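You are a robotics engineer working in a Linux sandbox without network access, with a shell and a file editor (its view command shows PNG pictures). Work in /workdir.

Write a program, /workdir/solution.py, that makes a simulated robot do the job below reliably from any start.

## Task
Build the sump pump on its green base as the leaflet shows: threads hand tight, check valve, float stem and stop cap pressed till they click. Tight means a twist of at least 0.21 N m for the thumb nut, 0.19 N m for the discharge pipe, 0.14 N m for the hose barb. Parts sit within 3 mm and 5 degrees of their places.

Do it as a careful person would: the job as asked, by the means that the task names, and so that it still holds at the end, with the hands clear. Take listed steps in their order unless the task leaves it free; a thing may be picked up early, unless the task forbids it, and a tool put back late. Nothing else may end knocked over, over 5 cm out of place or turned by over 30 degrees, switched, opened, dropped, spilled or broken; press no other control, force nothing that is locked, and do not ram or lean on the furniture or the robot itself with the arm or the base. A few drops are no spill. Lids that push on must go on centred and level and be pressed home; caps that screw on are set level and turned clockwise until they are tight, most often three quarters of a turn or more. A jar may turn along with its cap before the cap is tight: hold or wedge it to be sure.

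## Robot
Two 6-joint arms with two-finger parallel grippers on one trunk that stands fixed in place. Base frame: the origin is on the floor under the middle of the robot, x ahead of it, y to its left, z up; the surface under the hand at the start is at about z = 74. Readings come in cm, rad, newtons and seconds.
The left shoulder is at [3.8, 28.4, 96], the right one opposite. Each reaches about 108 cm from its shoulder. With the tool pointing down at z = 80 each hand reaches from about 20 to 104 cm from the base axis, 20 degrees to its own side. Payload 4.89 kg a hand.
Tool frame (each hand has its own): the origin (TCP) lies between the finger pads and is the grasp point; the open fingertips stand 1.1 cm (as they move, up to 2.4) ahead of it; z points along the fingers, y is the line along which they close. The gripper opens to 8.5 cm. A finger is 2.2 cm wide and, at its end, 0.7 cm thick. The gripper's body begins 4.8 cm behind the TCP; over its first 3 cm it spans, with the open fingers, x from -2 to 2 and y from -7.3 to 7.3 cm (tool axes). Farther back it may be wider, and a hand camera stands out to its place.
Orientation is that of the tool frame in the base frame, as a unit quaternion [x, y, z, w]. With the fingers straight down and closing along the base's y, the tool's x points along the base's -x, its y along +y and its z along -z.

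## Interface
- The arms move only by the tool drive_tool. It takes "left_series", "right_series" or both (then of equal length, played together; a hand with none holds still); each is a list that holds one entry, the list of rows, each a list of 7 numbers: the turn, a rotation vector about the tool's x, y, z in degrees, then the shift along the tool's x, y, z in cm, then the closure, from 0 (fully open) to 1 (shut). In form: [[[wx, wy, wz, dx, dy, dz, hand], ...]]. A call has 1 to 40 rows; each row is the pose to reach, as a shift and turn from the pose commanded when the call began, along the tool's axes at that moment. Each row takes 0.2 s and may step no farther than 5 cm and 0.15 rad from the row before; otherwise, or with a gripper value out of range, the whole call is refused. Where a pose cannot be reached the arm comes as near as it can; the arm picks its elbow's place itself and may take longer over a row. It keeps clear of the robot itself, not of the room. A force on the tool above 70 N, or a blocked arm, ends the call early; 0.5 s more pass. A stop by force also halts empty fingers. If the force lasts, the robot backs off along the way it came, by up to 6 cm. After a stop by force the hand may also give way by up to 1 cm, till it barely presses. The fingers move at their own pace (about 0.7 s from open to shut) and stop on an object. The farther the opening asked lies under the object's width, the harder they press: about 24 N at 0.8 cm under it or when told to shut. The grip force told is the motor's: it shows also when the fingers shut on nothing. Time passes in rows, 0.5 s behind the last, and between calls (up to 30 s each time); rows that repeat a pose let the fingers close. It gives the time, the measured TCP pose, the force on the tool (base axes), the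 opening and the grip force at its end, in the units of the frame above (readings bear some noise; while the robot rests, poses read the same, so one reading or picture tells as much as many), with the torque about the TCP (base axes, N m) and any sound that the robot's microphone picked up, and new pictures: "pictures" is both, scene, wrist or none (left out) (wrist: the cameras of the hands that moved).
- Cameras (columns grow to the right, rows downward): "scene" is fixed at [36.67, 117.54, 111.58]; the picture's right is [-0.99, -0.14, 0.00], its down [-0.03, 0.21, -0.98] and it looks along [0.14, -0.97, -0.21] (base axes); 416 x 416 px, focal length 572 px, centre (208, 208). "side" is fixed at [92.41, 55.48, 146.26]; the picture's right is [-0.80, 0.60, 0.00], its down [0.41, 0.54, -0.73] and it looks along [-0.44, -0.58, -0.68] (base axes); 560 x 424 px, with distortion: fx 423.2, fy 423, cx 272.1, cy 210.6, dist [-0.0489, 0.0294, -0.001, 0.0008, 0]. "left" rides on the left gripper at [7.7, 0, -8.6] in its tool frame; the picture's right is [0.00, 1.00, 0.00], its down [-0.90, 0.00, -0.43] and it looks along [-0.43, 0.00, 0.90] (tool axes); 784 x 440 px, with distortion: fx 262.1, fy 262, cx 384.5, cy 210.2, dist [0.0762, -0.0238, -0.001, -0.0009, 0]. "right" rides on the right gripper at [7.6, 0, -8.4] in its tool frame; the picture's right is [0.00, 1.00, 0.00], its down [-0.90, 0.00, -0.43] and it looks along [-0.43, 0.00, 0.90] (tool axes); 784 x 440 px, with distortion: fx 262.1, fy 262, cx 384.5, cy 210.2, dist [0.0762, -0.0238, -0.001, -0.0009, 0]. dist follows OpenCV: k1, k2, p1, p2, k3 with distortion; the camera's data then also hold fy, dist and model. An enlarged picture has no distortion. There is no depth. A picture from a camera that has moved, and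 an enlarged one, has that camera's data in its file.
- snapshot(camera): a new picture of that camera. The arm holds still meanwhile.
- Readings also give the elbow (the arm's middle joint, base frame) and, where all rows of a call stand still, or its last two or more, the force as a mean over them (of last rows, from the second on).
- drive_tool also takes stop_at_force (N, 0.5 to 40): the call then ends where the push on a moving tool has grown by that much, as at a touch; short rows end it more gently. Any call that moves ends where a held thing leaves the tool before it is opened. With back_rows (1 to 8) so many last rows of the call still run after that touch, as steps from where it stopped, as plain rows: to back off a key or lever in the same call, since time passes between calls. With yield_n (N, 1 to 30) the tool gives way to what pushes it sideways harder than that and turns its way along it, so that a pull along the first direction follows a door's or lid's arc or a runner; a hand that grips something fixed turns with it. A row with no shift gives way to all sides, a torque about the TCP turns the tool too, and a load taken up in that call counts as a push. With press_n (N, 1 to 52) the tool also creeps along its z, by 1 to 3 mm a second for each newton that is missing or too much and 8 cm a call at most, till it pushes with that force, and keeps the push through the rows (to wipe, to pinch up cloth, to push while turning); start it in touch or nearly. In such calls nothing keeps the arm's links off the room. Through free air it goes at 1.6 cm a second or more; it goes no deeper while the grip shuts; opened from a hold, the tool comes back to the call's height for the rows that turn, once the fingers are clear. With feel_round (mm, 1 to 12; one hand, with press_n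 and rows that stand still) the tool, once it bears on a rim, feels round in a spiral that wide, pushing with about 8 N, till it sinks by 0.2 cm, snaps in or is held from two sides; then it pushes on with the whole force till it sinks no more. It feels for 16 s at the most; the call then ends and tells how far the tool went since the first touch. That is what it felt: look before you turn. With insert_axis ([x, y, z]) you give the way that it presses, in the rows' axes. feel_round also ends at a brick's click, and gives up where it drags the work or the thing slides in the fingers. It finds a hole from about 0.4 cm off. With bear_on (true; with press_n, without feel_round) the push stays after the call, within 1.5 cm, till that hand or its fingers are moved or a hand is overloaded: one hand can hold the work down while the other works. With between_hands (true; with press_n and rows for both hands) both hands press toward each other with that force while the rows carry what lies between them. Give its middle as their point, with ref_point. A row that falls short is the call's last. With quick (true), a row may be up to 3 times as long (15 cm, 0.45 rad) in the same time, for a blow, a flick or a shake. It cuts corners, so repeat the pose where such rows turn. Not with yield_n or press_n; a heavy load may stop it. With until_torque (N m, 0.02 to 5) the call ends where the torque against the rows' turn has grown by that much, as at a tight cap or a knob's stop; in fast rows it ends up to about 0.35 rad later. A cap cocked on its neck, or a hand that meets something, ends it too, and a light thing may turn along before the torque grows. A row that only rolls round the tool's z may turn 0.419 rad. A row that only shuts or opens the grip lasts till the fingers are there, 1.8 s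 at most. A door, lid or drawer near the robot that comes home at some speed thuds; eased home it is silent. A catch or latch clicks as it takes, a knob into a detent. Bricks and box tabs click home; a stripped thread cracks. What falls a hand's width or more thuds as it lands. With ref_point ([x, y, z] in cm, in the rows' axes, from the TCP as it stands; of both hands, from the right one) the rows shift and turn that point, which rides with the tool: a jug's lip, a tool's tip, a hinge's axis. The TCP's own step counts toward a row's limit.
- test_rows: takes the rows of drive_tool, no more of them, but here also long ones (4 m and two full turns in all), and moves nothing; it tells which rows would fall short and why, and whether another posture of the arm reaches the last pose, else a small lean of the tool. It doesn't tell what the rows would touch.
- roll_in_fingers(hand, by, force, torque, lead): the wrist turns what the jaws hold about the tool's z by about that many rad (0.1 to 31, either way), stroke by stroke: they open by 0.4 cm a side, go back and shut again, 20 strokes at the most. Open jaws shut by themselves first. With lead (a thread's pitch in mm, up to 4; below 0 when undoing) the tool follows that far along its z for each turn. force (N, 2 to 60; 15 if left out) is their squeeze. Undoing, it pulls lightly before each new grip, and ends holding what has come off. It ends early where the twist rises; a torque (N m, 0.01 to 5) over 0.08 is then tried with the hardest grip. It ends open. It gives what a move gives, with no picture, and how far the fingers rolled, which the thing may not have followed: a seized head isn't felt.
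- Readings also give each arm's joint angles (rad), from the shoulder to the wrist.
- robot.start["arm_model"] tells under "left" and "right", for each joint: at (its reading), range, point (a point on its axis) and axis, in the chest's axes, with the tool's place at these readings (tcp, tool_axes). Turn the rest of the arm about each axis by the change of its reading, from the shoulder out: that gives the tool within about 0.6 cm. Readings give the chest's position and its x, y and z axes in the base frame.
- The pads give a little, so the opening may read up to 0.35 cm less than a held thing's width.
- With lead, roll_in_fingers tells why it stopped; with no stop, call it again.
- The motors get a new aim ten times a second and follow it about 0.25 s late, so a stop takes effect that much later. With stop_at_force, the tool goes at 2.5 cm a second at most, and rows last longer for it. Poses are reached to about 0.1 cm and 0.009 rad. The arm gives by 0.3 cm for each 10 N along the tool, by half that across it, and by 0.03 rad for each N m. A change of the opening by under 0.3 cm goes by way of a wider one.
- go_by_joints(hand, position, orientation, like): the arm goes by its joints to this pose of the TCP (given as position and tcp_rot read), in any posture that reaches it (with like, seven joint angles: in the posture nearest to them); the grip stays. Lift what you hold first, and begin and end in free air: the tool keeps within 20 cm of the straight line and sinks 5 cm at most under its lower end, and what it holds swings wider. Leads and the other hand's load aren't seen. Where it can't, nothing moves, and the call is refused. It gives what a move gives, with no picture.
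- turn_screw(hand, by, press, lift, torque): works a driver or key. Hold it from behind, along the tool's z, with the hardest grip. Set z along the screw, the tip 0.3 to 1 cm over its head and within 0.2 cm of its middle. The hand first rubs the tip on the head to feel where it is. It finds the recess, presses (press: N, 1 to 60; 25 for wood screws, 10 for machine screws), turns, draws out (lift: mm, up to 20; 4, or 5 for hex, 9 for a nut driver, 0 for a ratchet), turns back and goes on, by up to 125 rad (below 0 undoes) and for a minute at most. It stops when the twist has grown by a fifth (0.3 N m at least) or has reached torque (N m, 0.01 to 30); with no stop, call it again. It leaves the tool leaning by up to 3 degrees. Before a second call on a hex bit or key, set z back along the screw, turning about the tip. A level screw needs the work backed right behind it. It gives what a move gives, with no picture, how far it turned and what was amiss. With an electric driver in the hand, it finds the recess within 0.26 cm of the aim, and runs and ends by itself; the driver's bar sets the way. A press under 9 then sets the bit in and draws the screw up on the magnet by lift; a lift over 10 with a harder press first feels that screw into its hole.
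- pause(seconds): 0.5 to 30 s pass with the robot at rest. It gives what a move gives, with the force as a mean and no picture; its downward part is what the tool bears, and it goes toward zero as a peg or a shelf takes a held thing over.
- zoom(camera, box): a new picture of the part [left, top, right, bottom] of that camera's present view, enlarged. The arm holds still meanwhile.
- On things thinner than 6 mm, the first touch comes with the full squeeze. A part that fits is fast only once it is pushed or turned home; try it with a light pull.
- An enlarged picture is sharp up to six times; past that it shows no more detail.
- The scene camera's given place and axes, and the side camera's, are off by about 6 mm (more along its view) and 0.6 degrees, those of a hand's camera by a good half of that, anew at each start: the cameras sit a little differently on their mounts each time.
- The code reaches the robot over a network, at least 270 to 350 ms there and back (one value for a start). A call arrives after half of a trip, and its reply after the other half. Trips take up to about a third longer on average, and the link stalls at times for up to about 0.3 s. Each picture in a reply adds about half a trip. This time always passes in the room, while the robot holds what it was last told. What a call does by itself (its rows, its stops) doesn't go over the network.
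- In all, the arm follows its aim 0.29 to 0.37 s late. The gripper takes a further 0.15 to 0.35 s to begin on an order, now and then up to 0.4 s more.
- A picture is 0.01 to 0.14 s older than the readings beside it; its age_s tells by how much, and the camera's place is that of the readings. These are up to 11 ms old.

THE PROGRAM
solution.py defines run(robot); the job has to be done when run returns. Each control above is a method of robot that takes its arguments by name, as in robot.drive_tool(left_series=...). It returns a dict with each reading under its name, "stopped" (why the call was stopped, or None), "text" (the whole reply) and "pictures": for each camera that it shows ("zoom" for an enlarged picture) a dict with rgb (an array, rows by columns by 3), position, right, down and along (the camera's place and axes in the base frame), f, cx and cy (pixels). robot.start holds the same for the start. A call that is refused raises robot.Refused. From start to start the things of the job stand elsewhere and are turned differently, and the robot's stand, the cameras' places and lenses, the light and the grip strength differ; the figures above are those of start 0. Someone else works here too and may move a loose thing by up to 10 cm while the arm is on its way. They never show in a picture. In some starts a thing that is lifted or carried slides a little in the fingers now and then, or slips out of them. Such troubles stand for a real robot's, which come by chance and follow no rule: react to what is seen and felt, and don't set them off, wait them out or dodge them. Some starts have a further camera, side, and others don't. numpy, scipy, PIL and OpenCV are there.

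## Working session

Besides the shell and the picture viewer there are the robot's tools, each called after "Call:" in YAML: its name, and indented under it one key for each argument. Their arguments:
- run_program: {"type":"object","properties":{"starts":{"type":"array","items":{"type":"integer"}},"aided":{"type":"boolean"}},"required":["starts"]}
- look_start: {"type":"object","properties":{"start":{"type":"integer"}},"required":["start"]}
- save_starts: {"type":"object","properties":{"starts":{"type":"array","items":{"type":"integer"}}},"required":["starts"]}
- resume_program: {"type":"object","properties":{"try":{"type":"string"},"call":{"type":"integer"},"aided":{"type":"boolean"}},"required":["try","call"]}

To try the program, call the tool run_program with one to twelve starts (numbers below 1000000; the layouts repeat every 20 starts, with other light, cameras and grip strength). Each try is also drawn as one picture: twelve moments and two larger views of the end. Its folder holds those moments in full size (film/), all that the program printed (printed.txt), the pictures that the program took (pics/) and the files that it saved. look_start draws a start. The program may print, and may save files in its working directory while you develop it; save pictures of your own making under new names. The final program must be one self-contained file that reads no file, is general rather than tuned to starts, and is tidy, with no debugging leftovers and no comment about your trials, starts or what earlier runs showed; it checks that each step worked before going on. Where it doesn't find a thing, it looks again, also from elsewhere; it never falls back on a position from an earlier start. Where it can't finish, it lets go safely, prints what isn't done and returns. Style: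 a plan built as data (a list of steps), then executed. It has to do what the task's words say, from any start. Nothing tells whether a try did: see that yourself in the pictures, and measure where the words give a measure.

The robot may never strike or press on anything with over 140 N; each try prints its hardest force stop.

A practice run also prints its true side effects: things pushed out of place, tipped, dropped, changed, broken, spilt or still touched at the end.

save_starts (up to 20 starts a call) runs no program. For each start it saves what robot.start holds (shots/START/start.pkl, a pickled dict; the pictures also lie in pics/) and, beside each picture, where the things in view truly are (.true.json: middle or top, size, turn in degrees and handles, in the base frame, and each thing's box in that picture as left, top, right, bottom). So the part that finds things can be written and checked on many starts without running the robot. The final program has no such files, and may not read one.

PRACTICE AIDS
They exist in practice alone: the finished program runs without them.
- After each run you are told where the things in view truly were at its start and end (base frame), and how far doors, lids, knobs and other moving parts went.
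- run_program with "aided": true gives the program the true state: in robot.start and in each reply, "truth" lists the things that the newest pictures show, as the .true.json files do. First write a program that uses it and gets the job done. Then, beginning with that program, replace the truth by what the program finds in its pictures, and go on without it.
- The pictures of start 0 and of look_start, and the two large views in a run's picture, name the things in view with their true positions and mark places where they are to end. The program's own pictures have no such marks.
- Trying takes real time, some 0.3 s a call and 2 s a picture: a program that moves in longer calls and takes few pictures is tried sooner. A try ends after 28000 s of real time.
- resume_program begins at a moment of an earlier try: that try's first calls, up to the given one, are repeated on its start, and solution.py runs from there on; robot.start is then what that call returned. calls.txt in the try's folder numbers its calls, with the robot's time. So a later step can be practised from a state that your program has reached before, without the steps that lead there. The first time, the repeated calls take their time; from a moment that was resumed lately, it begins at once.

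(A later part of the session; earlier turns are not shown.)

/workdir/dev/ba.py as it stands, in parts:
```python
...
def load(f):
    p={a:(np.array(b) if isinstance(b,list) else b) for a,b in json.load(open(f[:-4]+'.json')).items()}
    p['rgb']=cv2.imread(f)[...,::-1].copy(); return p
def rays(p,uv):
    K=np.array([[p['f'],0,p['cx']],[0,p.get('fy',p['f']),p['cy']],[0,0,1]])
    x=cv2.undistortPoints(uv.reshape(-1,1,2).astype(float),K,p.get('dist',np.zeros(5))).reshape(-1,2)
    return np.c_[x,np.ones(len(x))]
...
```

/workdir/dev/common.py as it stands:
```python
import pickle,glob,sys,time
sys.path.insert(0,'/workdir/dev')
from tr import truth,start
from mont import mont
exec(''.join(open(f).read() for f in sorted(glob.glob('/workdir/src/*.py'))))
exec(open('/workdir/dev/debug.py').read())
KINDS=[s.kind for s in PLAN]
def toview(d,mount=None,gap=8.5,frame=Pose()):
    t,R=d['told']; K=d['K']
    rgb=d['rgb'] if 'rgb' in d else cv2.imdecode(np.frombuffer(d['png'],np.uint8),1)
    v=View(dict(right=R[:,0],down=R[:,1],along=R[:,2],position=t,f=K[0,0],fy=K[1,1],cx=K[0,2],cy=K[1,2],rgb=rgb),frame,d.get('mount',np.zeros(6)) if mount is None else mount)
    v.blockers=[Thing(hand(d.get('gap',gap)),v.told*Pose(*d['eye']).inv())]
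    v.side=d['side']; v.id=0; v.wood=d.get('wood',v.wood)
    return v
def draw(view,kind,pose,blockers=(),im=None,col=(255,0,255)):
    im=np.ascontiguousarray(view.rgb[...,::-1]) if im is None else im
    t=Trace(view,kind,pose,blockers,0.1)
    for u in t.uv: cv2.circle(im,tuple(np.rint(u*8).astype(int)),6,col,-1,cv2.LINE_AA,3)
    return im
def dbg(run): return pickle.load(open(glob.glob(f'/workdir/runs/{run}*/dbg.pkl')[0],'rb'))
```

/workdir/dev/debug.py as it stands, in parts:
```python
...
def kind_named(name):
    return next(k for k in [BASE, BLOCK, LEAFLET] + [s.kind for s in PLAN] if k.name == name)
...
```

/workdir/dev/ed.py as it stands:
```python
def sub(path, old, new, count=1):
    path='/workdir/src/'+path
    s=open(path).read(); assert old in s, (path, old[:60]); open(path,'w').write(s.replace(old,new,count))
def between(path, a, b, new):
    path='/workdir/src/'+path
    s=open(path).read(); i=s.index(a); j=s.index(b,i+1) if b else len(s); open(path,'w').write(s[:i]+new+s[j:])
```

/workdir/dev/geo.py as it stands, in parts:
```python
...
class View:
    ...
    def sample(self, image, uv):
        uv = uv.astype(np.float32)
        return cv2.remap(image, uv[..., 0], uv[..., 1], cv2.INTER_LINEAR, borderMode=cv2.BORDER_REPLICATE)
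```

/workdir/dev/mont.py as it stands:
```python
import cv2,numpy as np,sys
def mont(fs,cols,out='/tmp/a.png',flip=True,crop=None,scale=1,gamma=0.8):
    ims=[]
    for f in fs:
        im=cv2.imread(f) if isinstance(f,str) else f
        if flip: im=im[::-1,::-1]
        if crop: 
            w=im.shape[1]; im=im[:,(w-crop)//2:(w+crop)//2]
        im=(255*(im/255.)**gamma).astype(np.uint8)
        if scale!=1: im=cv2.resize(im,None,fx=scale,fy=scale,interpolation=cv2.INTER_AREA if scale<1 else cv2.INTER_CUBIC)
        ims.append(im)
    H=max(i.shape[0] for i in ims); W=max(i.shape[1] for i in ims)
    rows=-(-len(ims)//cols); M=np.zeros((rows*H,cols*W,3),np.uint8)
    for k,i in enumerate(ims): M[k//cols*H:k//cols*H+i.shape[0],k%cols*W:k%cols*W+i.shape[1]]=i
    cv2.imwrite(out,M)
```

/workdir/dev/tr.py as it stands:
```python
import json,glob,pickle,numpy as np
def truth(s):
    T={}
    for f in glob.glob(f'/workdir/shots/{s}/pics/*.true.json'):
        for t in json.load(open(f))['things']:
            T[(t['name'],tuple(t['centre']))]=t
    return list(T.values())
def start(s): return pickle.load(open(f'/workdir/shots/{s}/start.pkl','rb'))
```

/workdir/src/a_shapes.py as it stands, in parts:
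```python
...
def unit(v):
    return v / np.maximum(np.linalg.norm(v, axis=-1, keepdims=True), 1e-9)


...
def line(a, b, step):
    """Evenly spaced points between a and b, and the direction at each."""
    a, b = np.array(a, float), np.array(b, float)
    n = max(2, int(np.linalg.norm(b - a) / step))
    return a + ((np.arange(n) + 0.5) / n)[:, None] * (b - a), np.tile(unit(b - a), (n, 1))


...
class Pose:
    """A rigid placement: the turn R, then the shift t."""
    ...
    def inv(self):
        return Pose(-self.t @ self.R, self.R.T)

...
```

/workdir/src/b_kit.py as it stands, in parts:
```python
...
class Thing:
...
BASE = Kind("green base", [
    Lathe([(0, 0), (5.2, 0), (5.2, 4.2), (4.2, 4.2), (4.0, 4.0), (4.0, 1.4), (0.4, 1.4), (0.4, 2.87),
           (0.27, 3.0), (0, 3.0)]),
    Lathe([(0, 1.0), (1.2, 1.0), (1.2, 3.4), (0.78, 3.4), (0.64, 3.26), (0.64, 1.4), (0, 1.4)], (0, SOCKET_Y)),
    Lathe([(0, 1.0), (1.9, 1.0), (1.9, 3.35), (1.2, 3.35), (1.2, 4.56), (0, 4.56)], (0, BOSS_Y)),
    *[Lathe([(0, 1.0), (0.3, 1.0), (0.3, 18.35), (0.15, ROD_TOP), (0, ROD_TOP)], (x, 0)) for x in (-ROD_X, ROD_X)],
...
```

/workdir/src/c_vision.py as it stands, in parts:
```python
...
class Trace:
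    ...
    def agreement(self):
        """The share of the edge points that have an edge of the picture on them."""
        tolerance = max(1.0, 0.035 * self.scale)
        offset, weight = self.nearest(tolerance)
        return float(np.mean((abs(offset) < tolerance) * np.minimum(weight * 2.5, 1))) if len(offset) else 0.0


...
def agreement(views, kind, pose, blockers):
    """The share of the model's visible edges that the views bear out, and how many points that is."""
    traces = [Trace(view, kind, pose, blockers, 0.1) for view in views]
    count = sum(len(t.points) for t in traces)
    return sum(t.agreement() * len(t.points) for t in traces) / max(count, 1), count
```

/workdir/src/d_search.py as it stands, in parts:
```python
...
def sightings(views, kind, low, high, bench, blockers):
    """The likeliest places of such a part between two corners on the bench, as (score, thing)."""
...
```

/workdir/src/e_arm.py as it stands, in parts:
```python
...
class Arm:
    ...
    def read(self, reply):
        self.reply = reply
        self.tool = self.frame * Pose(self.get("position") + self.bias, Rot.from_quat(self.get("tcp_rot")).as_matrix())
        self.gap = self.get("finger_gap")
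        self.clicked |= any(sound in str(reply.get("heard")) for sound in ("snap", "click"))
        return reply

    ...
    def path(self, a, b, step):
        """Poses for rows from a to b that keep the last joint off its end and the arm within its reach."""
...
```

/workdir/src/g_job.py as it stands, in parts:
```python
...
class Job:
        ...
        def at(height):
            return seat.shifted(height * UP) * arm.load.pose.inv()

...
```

View /tmp/a.png

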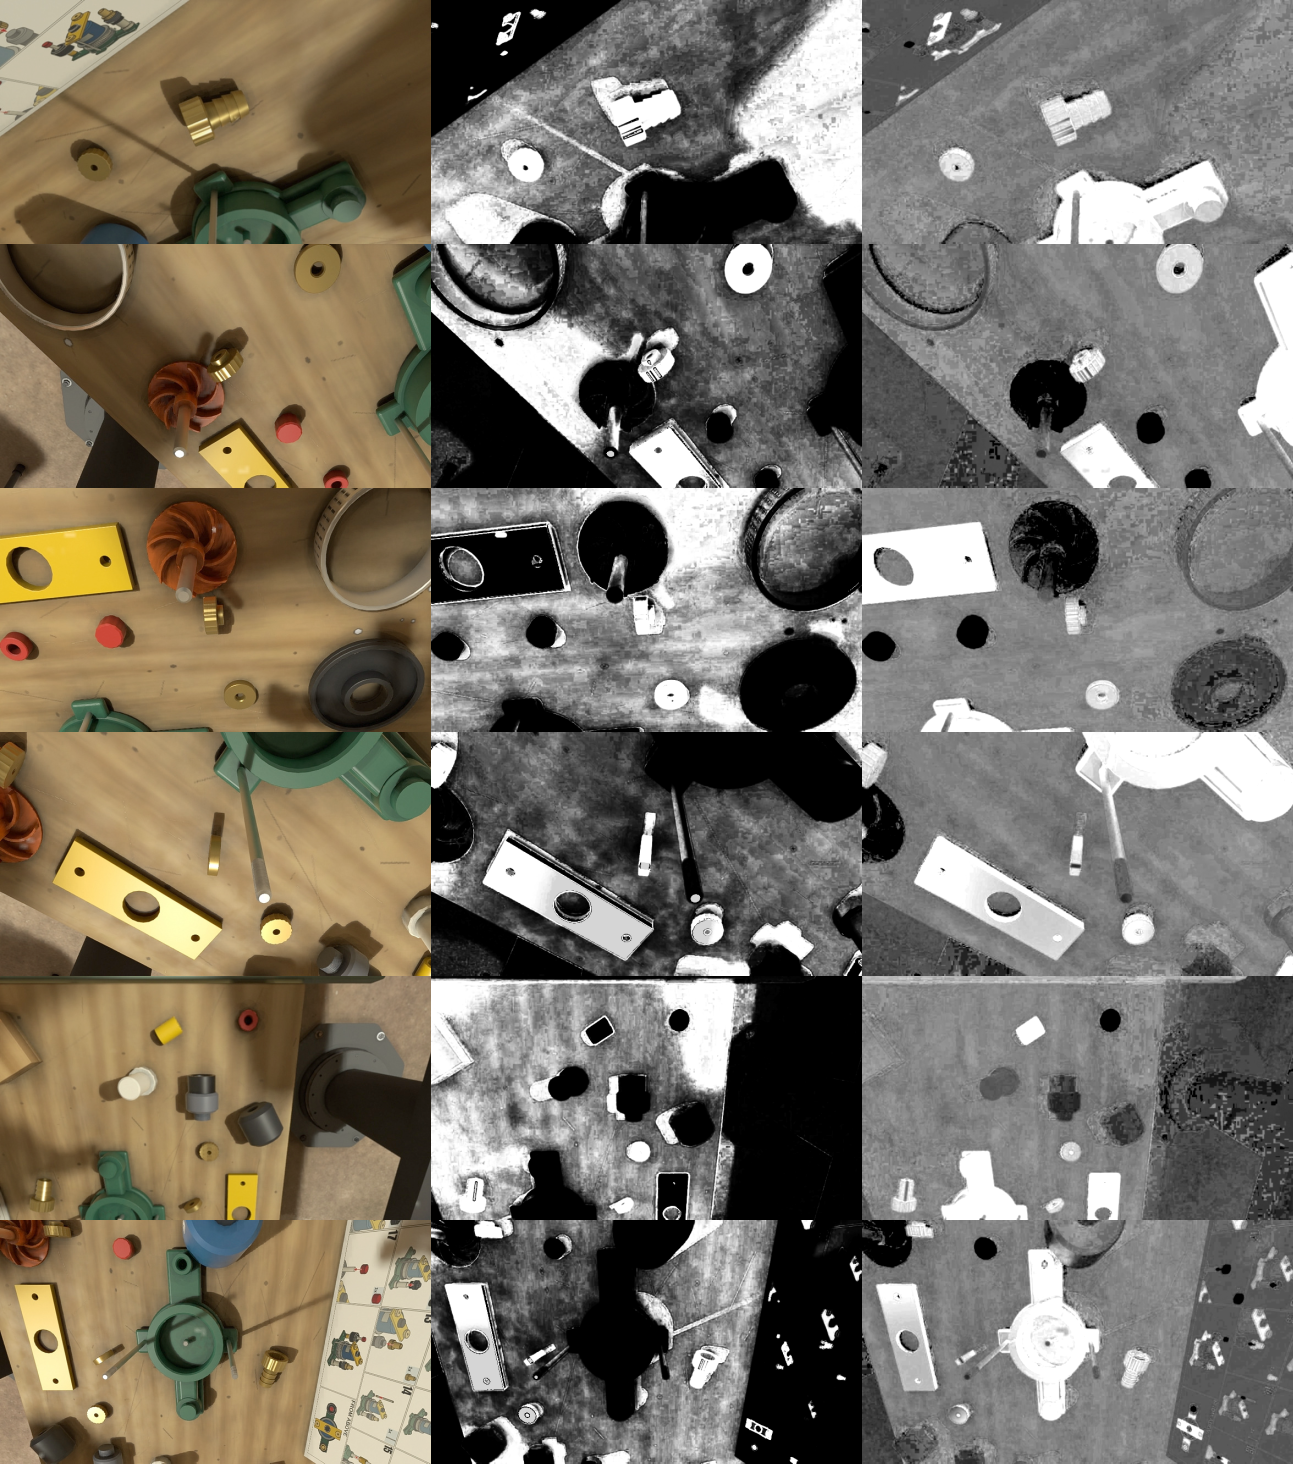

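```bash
cd /workdir; cat dev/t_col.py | head -30; ls runs/*/dbg.pkl; cat > dev/t_col2.py <<'E'
exec(open('/workdir/dev/common.py').read())
from collections import defaultdict
S=defaultdict(list); rng=np.random.default_rng(0)
for f in sorted(glob.glob('/workdir/runs/0[12][0-9]*/dbg.pkl')):
    if f.split('/')[-2]<'018': continue
    D=pickle.load(open(f,'rb')); seen=set(); print(f,len(D['views']),len(D['fits']))
    for j,name,p,bl in D['fits']:
        if (j,name) in seen: continue
        seen.add((j,name)); k=kind_named(name); pose=Pose(*p); v=toview(D['views'][j])
        if 'wood' not in D['views'][j]: continue
        bl=[Thing(kind_named(b[0]),Pose(*b[1:])) for b in bl]
        if agreement([v],k,pose,bl)[0]<0.6: continue
        uv=rng.uniform((0,0),v.size-1,(6000,2)); rays=unit(np.c_[uv,np.ones(len(uv))]@np.linalg.inv(v.K).T@v.camera.R.T)
        hit=lambda t:np.min([b.hit(t.pose.inv()(v.camera.t),rays@t.pose.R) for b in t.kind.bodies],0)
        own=hit(Thing(k,pose)); oth=np.min([hit(t) for t in v.blockers+bl],0)
        m=own<oth
        log=v.sample(uv[None])[0]; z=pose.inv()(v.camera.t+rays*np.minimum(own,99)[:,None])[:,2]
        if name=='check valve': m&=z>2.5
        if name=='pump motor': m&=z<7.5
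        if name=='impeller': m&=z<2.3
        S[name].append(np.c_[log-v.wood,log[:,0]][m][:400])
        if pose.t[2]<74.9 and k.radius<3:
            P=v.camera.t+rays*((74-v.camera.t[2])/rays[:,2])[:,None]
            m=(own==np.inf)&(oth==np.inf)&(np.linalg.norm(P-pose.t,axis=1)<k.radius+2)&(P[:,0]>32)
            S['wood'].append(np.c_[log-v.wood,log[:,0]][m][:400])
pickle.dump({k:np.vstack(v) for k,v in S.items()},open('/workdir/dev/colours.pkl','wb'))
E
python3 dev/t_col2.py; cat > /tmp/t.py <<'E'
import pickle,numpy as np,cv2
np.set_printoptions(precision=2,suppress=True,linewidth=200)
S=pickle.load(open('/workdir/dev/colours.pkl','rb')); ims=[]
for k,v in S.items():
    v=v[v[:,3]<np.log(258)]
    t=v[:,:3]@np.array([[1/3,1,0,-1],[1/3,-1,1,2],[1/3,0,-1,-1]])
    print(f'{k:15}',len(v),*[np.percentile(t[:,i],[5,20,50,80,95]) for i in range(4)])
    im=np.zeros((340,340)); 
    np.add.at(im,(np.clip(220-t[:,2]*160,0,339).astype(int),np.clip(150+t[:,1]*160,0,339).astype(int)),1)
    im=cv2.GaussianBlur(im,(0,0),1); im=cv2.cvtColor((255*np.sqrt(im/im.max())).astype(np.uint8),8)
    for g in np.arange(-0.8,1.3,0.2):
        cv2.line(im,(int(150+g*160),0),(int(150+g*160),339),(0,0,200) if abs(g)<.01 else (70,40,0)); cv2.line(im,(0,int(220-g*160)),(339,int(220-g*160)),(0,0,200) if abs(g)<.01 else (70,40,0))
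    cv2.putText(im,k,(5,20),0,0.6,(0,255,0),1); ims.append(im)
import sys; sys.path.insert(0,'/workdir/dev'); from mont import mont
mont(ims,5,flip=False,scale=0.85)
E
python3 /tmp/t.py
```

```text
exec(open('/workdir/dev/common.py').read())
from collections import defaultdict
S=defaultdict(list); out={}
for f in sorted(glob.glob('/workdir/runs/012*/data.pkl')):
    d=pickle.load(open(f,'rb')); s=int(f.split('start')[1].split('/')[0])
    M={}
    for side in ('left','right'):
        p,M[side]=calibrate([toview(x) for x in d['cal'][side]],upright(d['base']))
    out[s]=(d,M,p.t)
    for x in d['survey']:
        v=toview(x,M[x['side']])
        wood=np.median(v.log[::8,::8].reshape(-1,3),0)
        S['wood'].append(wood)
        for t in truth(s):
            k=[k for k in KINDS if k.name==t['name']]
            if not k: continue
            k=k[0]; pose=upright((*t['centre'][:2],t['foot_top_z'][0]))
            pts=pose(circle(0,0,k.patch[1],k.patch[0],0.2)[0])
            if not v.shows(pts+[0,0,0.3]).all(): continue
            c=np.median(v.sample(v.project(pts)[None])[0],0)
            S[k.name].append(c-wood)
pickle.dump(out,open('/workdir/dev/surv.pkl','wb'))
for n,a in S.items():
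    a=np.array(a); f=np.c_[a.mean(1),a[:,0]-a[:,1],a[:,1]-a[:,2]]
    print(f'{n:15s}',len(a),'L',np.percentile(f[:,0],[0,15,50,85,100]),'R-G',np.percentile(f[:,1],[0,15,50,85,100]),'G-B',np.percentile(f[:,2],[0,15,50,85,100]))
runs/013_start0/dbg.pkl
runs/014_start0/dbg.pkl
runs/015_start21/dbg.pkl
runs/017_start0/dbg.pkl
runs/018_start0/dbg.pkl
runs/018_start21/dbg.pkl
runs/019_start22/dbg.pkl
runs/019_start25/dbg.pkl
runs/019_start28/dbg.pkl
runs/021_start25/dbg.pkl
runs/021_start27/dbg.pkl
runs/021_start40/dbg.pkl
/workdir/runs/018_start0/dbg.pkl 33 22
/workdir/runs/018_start21/dbg.pkl 37 25
/workdir/runs/019_start22/dbg.pkl 69 49
/workdir/runs/019_start25/dbg.pkl 71 63
/workdir/runs/019_start28/dbg.pkl 24 10
/workdir/runs/021_start25/dbg.pkl 149 118
/workdir/runs/021_start27/dbg.pkl 85 42
/workdir/runs/021_start40/dbg.pkl 121 122
discharge pipe  8069 [-0.59 -0.19  0.15  0.65  0.9 ] [-0.12 -0.08 -0.04  0.    0.03] [-0.22 -0.19 -0.11 -0.06 -0.01] [-0.13 -0.11 -0.08 -0.05  0.01]
wood            48966 [-0.94 -0.65 -0.33  0.01  0.27] [-0.02  0.01  0.08  0.14  0.18] [-0.02  0.02  0.07  0.13  0.16] [-0.08 -0.04 -0.    0.03  0.06]
green base      7979 [-1.3  -0.83 -0.48 -0.26  0.12] [-0.7  -0.6  -0.35 -0.07  0.02] [-0.22 -0.12 -0.07  0.01  0.08] [-0.09 -0.03  0.33  0.53  0.66]
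check valve     8943 [-0.99 -0.6  -0.22  0.13  0.28] [-0.19 -0.16 -0.11 -0.03  0.01] [-0.35 -0.33 -0.28 -0.2  -0.12] [-0.22 -0.2  -0.17 -0.14 -0.1 ]
hose barb       9342 [-1.21 -0.84 -0.43 -0.11  0.08] [0.02 0.07 0.12 0.2  0.26] [0.08 0.23 0.32 0.44 0.59] [-0.02  0.15  0.21  0.27  0.39]
thrust bush     11658 [-0.94 -0.59 -0.31 -0.14  0.04] [-0.04 -0.    0.04  0.09  0.13] [0.18 0.22 0.26 0.31 0.38] [0.13 0.17 0.24 0.26 0.35]
impeller        6494 [-1.47 -1.03 -0.47 -0.25 -0.13] [0.41 0.46 0.5  0.58 0.7 ] [0.   0.23 0.35 0.44 0.61] [-0.62 -0.27 -0.14 -0.06  0.03]
inlet plate     9600 [-1.73 -1.27 -0.83 -0.68 -0.57] [-0.22 -0.2  -0.18 -0.12 -0.05] [-0.31 -0.29 -0.28 -0.21 -0.1 ] [-0.15 -0.12 -0.09 -0.06 -0.01]
intake screen   6713 [-1.16 -0.83 -0.4  -0.05  0.14] [-0.26 -0.15 -0.08  0.01  0.07] [-0.23 -0.19 -0.12 -0.02  0.05] [-0.09 -0.07 -0.04  0.    0.11]
seal plate      8000 [-0.95 -0.33 -0.07  0.03  0.13] [-0.21 -0.2  -0.18 -0.16 -0.1 ] [-0.31 -0.29 -0.28 -0.26 -0.19] [-0.12 -0.11 -0.09 -0.08 -0.06]
shaft seal      7510 [-1.47 -1.09 -0.7  -0.36 -0.1 ] [0.31 0.59 0.77 0.84 0.91] [-0.24 -0.19 -0.15 -0.08  0.03] [-1.07 -1.   -0.9  -0.69 -0.42]
pump motor      5529 [-0.94 -0.66 -0.25 -0.05  0.11] [-0.69 -0.63 -0.38 -0.2  -0.05] [-0.65 -0.63 -0.49 -0.34 -0.17] [-0.21 -0.16 -0.08  0.    0.06]
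pump yoke       6342 [-0.83 -0.66 -0.14  0.04  0.19] [-0.02  0.    0.02  0.09  0.12] [0.03 0.68 0.97 1.23 1.37] [0.02 0.62 0.91 1.21 1.35]
thumb nut       9943 [-1.09 -0.59 -0.34 -0.07  0.14] [-0.04  0.    0.05  0.11  0.19] [0.11 0.22 0.25 0.33 0.52] [0.04 0.16 0.22 0.26 0.38]
float stem      1677 [-0.65 -0.08  0.55  0.79  0.91] [-0.14 -0.12 -0.08 -0.04  0.03] [-0.24 -0.22 -0.2  -0.12 -0.04] [-0.14 -0.12 -0.11 -0.07 -0.03]
float spacer    4001 [-1.02 -0.79 -0.49 -0.08  0.24] [0.   0.04 0.12 0.2  0.23] [0.37 0.67 0.96 1.17 1.4 ] [0.26 0.54 0.81 1.04 1.37]
float           5172 [-1.45 -1.16 -0.84 -0.44 -0.18] [-0.17 -0.12 -0.08 -0.01  0.04] [-0.3  -0.27 -0.18 -0.14 -0.05] [-0.2  -0.16 -0.13 -0.08 -0.01]
stop cap        3094 [-1.13 -0.83 -0.53 -0.25 -0.02] [0.37 0.58 0.78 0.96 1.02] [-0.2  -0.16 -0.12 -0.04  0.12] [-1.15 -1.08 -0.87 -0.66 -0.48]
```

View /tmp/a.png

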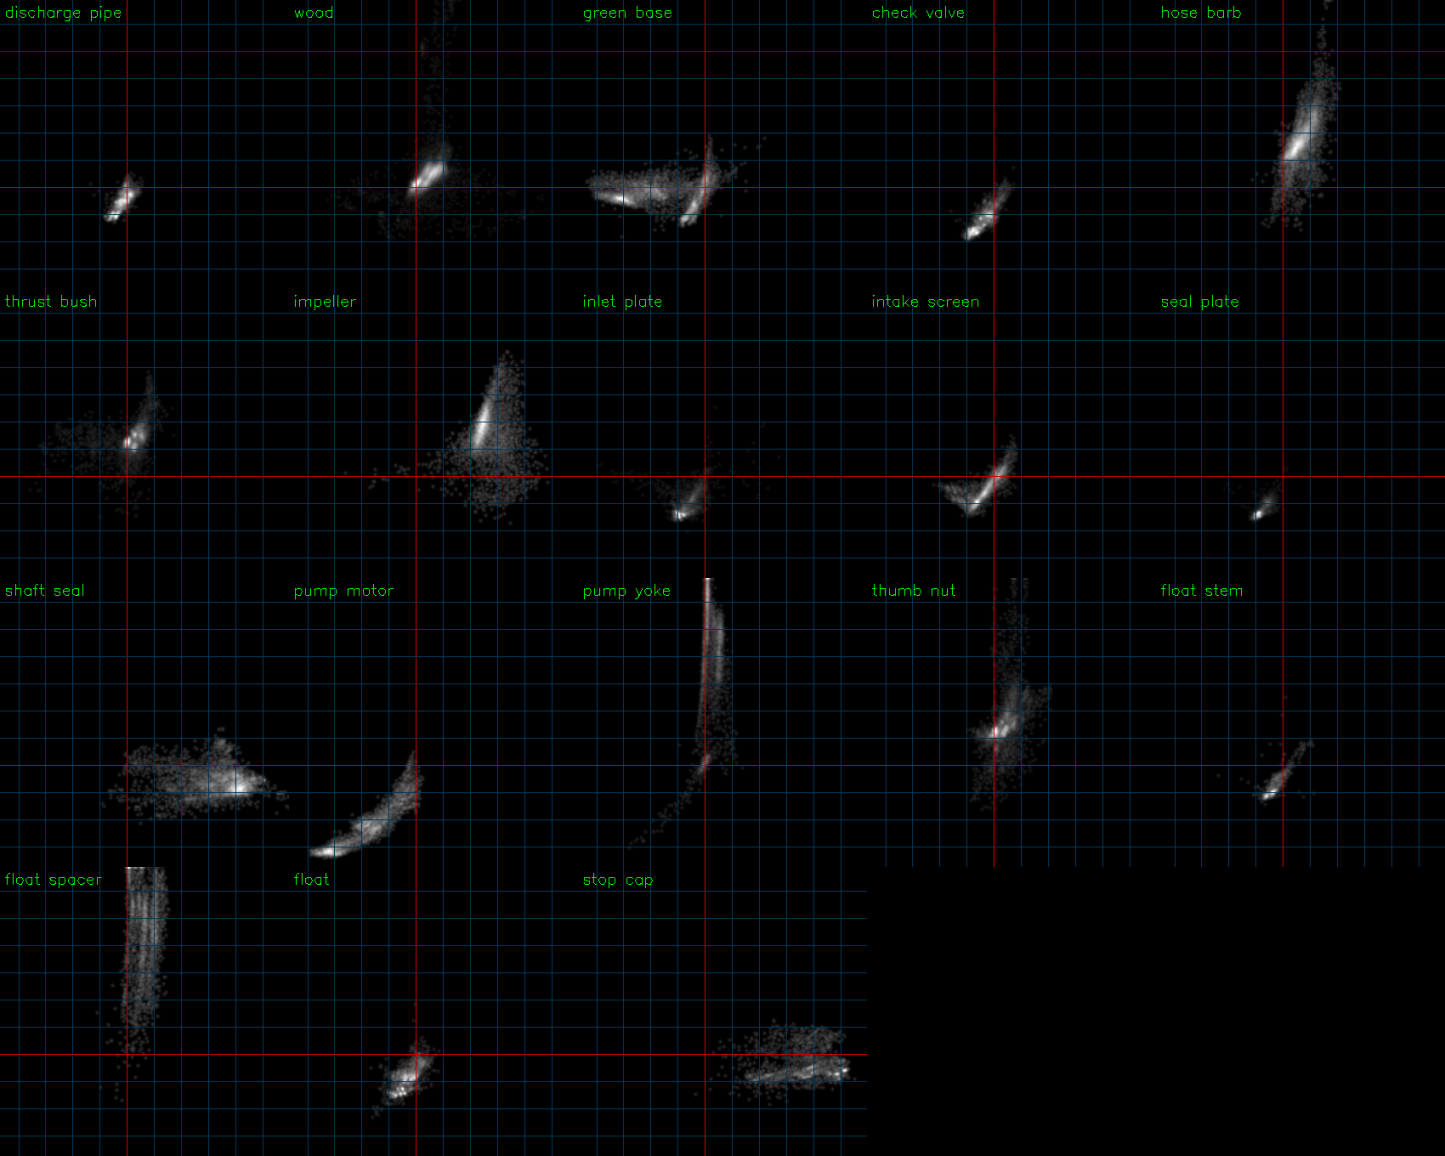

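```bash
cd /workdir; ls runs; ls -la dev/*.pkl; cat dev/t_search.py; cat dev/tr.py; ls shots | head -30; grep -h "found" runs/021_start25/printed.txt | head -20
```

```text
002_start1
003_start0
004_start0
005_start0
006_start0
007_start0
008_start0
009_start0
010_start0
011_start18
011_start3
012_start13
012_start16
012_start19
012_start2
012_start7
012_start9
013_start0
014_start0
015_start0
015_start21
016_start0
017_start0
018_start0
018_start21
019_start22
019_start25
019_start28
020_start28
020_start30
020_start31
020_start32
020_start33
020_start34
021_start25
021_start27
021_start40
-rw-r--r-- 1 agent agent    1322 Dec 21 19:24 dev/bases.pkl
-rw-r--r-- 1 agent agent 2716134 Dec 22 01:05 dev/colours.pkl
-rw-r--r-- 1 agent agent   18156 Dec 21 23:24 dev/layouts.pkl
-rw-r--r-- 1 agent agent   65820 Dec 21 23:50 dev/sites.pkl
exec(open('/workdir/dev/common.py').read())
cv2.setNumThreads(1)
for s in map(int,sys.argv[1:]):
    d=pickle.load(open(f'/workdir/runs/012_start{s}/data.pkl','rb'))
    C={side:calibrate([toview(x) for x in d['cal'][side]],upright(d['base'])) for side in ('left','right')}
    base=C['left'][0]
    vs=[toview(x,C[x['side']][1],frame=base*C[x['side']][0].inv()) for x in d['survey']]
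    for v in vs: v.wood=[w for w in vs if w.side==v.side][0].wood
    T=truth(s); t0=time.time()
    print('start',s)
    for k in dict.fromkeys(KINDS):
        F=sorted(sightings(vs,k,base.t[:2]+(-33,-41),base.t[:2]+(24,35),base.t[2],[(base,BASE.bodies)]),key=lambda f:-f[0])
        o=[]
        for sc,_,p in F[:4]:
            t=min(T,key=lambda t:np.linalg.norm(p.t[:2]-t['centre'][:2])); e=np.linalg.norm(p.t[:2]-t['centre'][:2])
            o.append(f"{sc:.2f}:"+(f"OK{e:.1f}" if t['name']==k.name and e<1 else (t['name'].split()[-1] if e<3 else '?'+str(p.t[:2].round()))))
        print(f'  {k.name:15s}',*o)
    print(time.time()-t0)
import json,glob,pickle,numpy as np
def truth(s):
    T={}
    for f in glob.glob(f'/workdir/shots/{s}/pics/*.true.json'):
        for t in json.load(open(f))['things']:
            T[(t['name'],tuple(t['centre']))]=t
    return list(T.values())
def start(s): return pickle.load(open(f'/workdir/shots/{s}/start.pkl','rb'))
0
1
10
11
12
13
14
15
16
17
18
19
2
3
4
5
6
7
8
9
    found float 0.81 [ 36.42 -27.53  73.91]
    found check valve 0.75 [ 55.74 -14.68  73.91]
    found intake screen 0.74 [36.53 31.8  73.91]
    found thumb nut 0.72 [69.22 -7.88 73.91]
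    found pump motor 0.7 [ 37.21 -13.62  73.91]
    found seal plate 0.69 [71.34 27.73 73.91]
    found inlet plate 0.68 [56.17 31.94 73.91]
    found thumb nut 0.68 [47.33  5.85 73.91]
    found float stem 0.65 [ 64.07 -22.28  74.71]
    found float spacer 0.62 [ 67.4  -13.07  73.91]
    found shaft seal 0.61 [69.55 -0.45 73.91]
    found pump yoke 0.61 [38.62  1.5  73.91]
    found thrust bush 0.57 [53.27 20.88 73.91]
    found impeller 0.57 [37.58 16.32 73.91]
    found discharge pipe 0.55 [ 51.16 -22.29  73.91]
    found hose barb 0.53 [ 47.97 -11.22  73.91]
    found stop cap 0.38 [ 71.41 -23.62  73.91]
```

```bash
cd /workdir; cat > dev/t_survey.py <<'E'
exec(open('/workdir/dev/common.py').read())
cv2.setNumThreads(1)
def survey_views(D):
    V=[d for d in D['views'] if d['step']==-1]; out=[]
    for side in ('left','right'):
        W=[d for d in V if d['side']==side][:7]
        out+=[toview(d,W[-1]['mount']) for d in (W[0],W[5],W[6])]
    return out
if __name__=='__main__':
  for r in sys.argv[1:]:
    D=dbg(r); st=D['states'][min(D['states'])]; base=Thing(BASE,Pose(*st['base'][1])); vs=survey_views(D)
    T=truth(int(r.split('start')[1])%20); print(r)
    for k in dict.fromkeys(KINDS):
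        F=sorted(sightings(vs,k,base.pose.t[:2]+(-36,-44),base.pose.t[:2]+(32,38),base.pose.t[2],[base]),key=lambda f:-f[0]); o=[]
        for sc,p in F[:4]:
            p=p.pose; t=min(st['loose'],key=lambda t:np.linalg.norm(p.t[:2]-t[1][0][:2])); e=np.linalg.norm(p.t[:2]-t[1][0][:2])
            o.append(f"{sc:.2f}:"+("OK" if t[0]==k.name and e<1 else (t[0].split()[-1] if e<3 else '?')))
        print(f'  {k.name.split()[-1]}',*o,end=';')
    print()
E
python3 dev/t_survey.py 019_start22 021_start25 021_start40 018_start21 > /tmp/old.txt
python3 - <<'E'
exec(open('dev/ed.py').read())
between('d_search.py','# Against the wood of the bench','def ring_kernel','''# Against the wood of the bench, in logs: lightness, red over blue, and twice green over red and blue.
COLOURS = {
    "wood": ((-1.1, -0.05, -0.07), (0.5, 0.36, 0.06)),
    "green": ((-1.5, -1.2, 0.25), (0.5, -0.3, 0.8)),
    "brass": ((-1.1, 0.15, 0.15), (0.9, 0.85, 0.42)),
    "orange": ((-1.4, 0.45, -0.55), (0.4, 1.3, 0.05)),
    "yellow": ((-1.0, 0.6, 0.5), (1.0, 1.7, 1.5)),
    "red": ((-1.4, 0.3, -1.2), (0.6, 0.95, -0.6)),
    "blue": ((-0.9, -1.6, -0.25), (0.4, -0.65, 0.1)),
    "black": ((-1.7, -0.58, -0.2), (-0.15, -0.17, -0.02)),
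    "grey": ((-0.8, -0.6, -0.22), (0.5, -0.25, -0.05)),
    "pale": ((-0.7, -0.55, -0.13), (1.3, -0.1, 0.02)),
    "white": ((-0.3, -0.45, -0.14), (1.3, -0.1, 0.0)),
}
SHINY = ("brass", "yellow")


def colour_fit(view, log, colour):
    """From 0 to 1, how well pixels of the view have that colour; glare may be anything shiny."""
    tint = (log - view.wood) @ np.array([[1 / 3, 1, -1], [1 / 3, 0, 2], [1 / 3, -1, -1]], np.float32)
    low, high = COLOURS[colour]
    off = np.maximum(np.maximum(low - tint, tint - high), 0) / (0.25, 0.07, 0.045)
    return np.maximum(np.exp(-0.5 * (off ** 2).sum(-1)), 0.8 * (log[..., 0] > np.log(258)) * (colour in SHINY))


''')
E
python3 dev/t_survey.py 019_start22 021_start25 021_start40 018_start21 > /tmp/new.txt; cat /tmp/old.txt; echo; cat /tmp/new.txt
```

```text
Still running in the background as job /tmp/bash_jobs.1000/99e4bc4037d0 (pid 2913).
```

```bash
cat /tmp/bash_jobs.1000/99e4bc4037d0/stdout
```

```text
019_start22
  bush 0.42:nut 0.41:OK 0.36:nut 0.36:barb;  impeller 0.61:OK 0.23:barb 0.21:nut 0.20:?;  plate 0.74:OK 0.23:plate;  screen 0.73:OK 0.25:plate 0.22:plate;  plate 0.69:OK 0.37:plate;  seal 0.63:OK 0.38:?;  motor 0.54:OK;  yoke 0.56:OK;  nut 0.76:OK 0.65:OK 0.22:bush 0.19:bush;  pipe 0.58:OK 0.22:valve 0.18:? 0.17:?;  valve 0.57:OK 0.38:plate 0.32:plate 0.19:motor;  barb 0.54:OK 0.33:nut 0.26:nut 0.16:yoke;  stem 0.81:OK 0.26:? 0.24:? 0.17:?;  spacer 0.58:OK;  float 0.70:OK 0.35:plate 0.33:plate 0.29:valve;  cap 0.64:? 0.34:seal;
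021_start25
  bush 0.56:OK 0.41:nut 0.30:nut 0.16:?;  impeller 0.56:OK 0.20:screen 0.18:barb 0.18:screen;  plate 0.68:OK 0.25:plate;  screen 0.74:OK 0.26:plate;  plate 0.68:OK 0.34:plate;  seal 0.50:OK;  motor 0.52:OK;  yoke 0.48:OK;  nut 0.60:OK 0.60:OK 0.42:bush 0.18:?;  pipe 0.55:OK 0.21:valve 0.10:? 0.09:?;  valve 0.58:OK 0.31:plate 0.28:plate 0.13:motor;  barb 0.46:OK 0.26:nut 0.18:bush 0.17:nut;  stem 0.65:OK 0.23:? 0.21:? 0.15:nut;  spacer 0.48:OK;  float 0.80:OK 0.33:valve 0.29:valve 0.29:plate;  cap 0.39:OK 0.33:seal;
021_start40
  bush 0.61:OK 0.35:nut 0.31:nut 0.30:barb;  impeller 0.63:OK 0.27:stem 0.27:stem 0.25:stem;  plate 0.67:OK 0.24:plate;  screen 0.70:OK 0.24:plate;  plate 0.65:OK 0.40:plate 0.31:plate;  seal 0.44:OK 0.32:cap;  motor 0.48:OK;  yoke 0.41:OK;  nut 0.52:OK 0.52:OK 0.39:barb 0.36:bush;  pipe 0.48:OK 0.24:valve 0.13:? 0.12:?;  valve 0.55:OK 0.25:plate 0.25:plate 0.20:plate;  barb 0.49:OK 0.21:bush 0.20:nut 0.18:spacer;  stem 0.64:OK 0.35:? 0.28:? 0.13:?;  spacer 0.38:OK;  float 0.62:OK 0.29:plate 0.26:plate 0.26:valve;  cap 0.47:OK 0.36:seal;
018_start21
  bush 0.55:OK 0.42:nut 0.33:barb 0.29:yoke;  impeller 0.58:OK 0.19:stem 0.17:nut 0.16:seal;  plate 0.77:OK 0.24:plate;  screen 0.65:OK 0.27:plate;  plate 0.67:OK 0.35:plate;  seal 0.45:OK;  motor 0.64:OK;  yoke 0.73:OK;  nut 0.64:OK 0.48:OK 0.39:bush 0.25:bush;  pipe 0.56:OK 0.26:valve 0.15:motor 0.14:nut;  valve 0.62:OK 0.33:plate 0.28:plate 0.25:float;  barb 0.57:OK 0.24:bush 0.22:nut;  stem 0.75:OK 0.18:? 0.15:? 0.15:nut;  spacer 0.63:OK;  float 0.53:OK 0.31:plate 0.28:valve 0.26:plate;  cap 0.60:OK 0.39:seal 0.29:seal;

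019_start22
  bush 0.42:nut 0.40:OK 0.36:nut 0.34:barb;  impeller 0.37:OK 0.19:impeller;  plate 0.74:OK 0.23:plate;  screen 0.65:OK 0.36:plate;  plate 0.69:OK 0.38:plate;  seal 0.63:OK 0.38:?;  motor 0.53:OK;  yoke 0.56:OK;  nut 0.76:OK 0.65:OK 0.23:bush 0.17:bush;  pipe 0.58:OK 0.15:? 0.14:? 0.13:yoke;  valve 0.58:OK 0.38:plate 0.33:plate 0.20:motor;  barb 0.48:OK 0.26:nut 0.25:nut 0.19:nut;  stem 0.81:OK 0.26:? 0.16:? 0.15:?;  spacer 0.57:OK;  float 0.69:OK 0.34:plate 0.32:plate 0.29:plate;  cap 0.64:? 0.38:seal;
021_start25
  bush 0.56:OK 0.41:nut 0.29:nut 0.27:barb;  impeller 0.38:OK;  plate 0.68:OK 0.21:plate;  screen 0.70:OK 0.29:plate;  plate 0.68:OK 0.36:plate;  seal 0.50:OK;  motor 0.52:OK;  yoke 0.48:OK;  nut 0.60:OK 0.60:OK 0.42:bush 0.40:barb;  pipe 0.55:OK 0.16:motor 0.10:? 0.08:?;  valve 0.58:OK 0.30:plate 0.29:plate 0.13:motor;  barb 0.42:OK 0.21:bush 0.18:nut 0.17:nut;  stem 0.65:OK 0.23:? 0.22:? 0.12:nut;  spacer 0.48:OK;  float 0.80:OK 0.32:valve 0.28:plate 0.26:plate;  cap 0.39:OK 0.33:seal;
021_start40
  bush 0.61:OK 0.35:nut 0.30:nut 0.29:barb;  impeller 0.42:OK;  plate 0.67:OK 0.23:plate;  screen 0.70:OK 0.28:plate;  plate 0.65:OK 0.40:plate 0.32:plate;  seal 0.44:OK 0.33:cap;  motor 0.48:OK;  yoke 0.39:OK;  nut 0.52:OK 0.51:OK 0.38:barb 0.36:bush;  pipe 0.50:OK 0.12:? 0.10:? 0.09:yoke;  valve 0.56:OK 0.26:plate 0.26:plate 0.19:plate;  barb 0.42:OK 0.18:bush 0.17:bush 0.16:nut;  stem 0.65:OK 0.33:? 0.15:? 0.12:?;  spacer 0.34:OK;  float 0.73:OK 0.33:plate 0.31:plate 0.29:plate;  cap 0.47:OK 0.41:seal;
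018_start21
  bush 0.55:OK 0.42:nut 0.33:barb 0.25:nut;  impeller 0.37:OK;  plate 0.77:OK 0.22:plate;  screen 0.65:OK 0.34:plate;  plate 0.67:OK 0.36:plate;  seal 0.45:OK;  motor 0.64:OK;  yoke 0.73:OK;  nut 0.64:OK 0.44:OK 0.38:barb 0.37:bush;  pipe 0.56:OK 0.33:valve 0.21:valve 0.16:motor;  valve 0.62:OK 0.32:plate 0.29:plate 0.25:float;  barb 0.55:OK 0.19:nut 0.18:bush;  stem 0.75:OK 0.15:? 0.15:? 0.13:?;  spacer 0.63:OK;  float 0.52:OK 0.33:plate 0.32:plate 0.28:valve;  cap 0.60:OK 0.43:seal;
```

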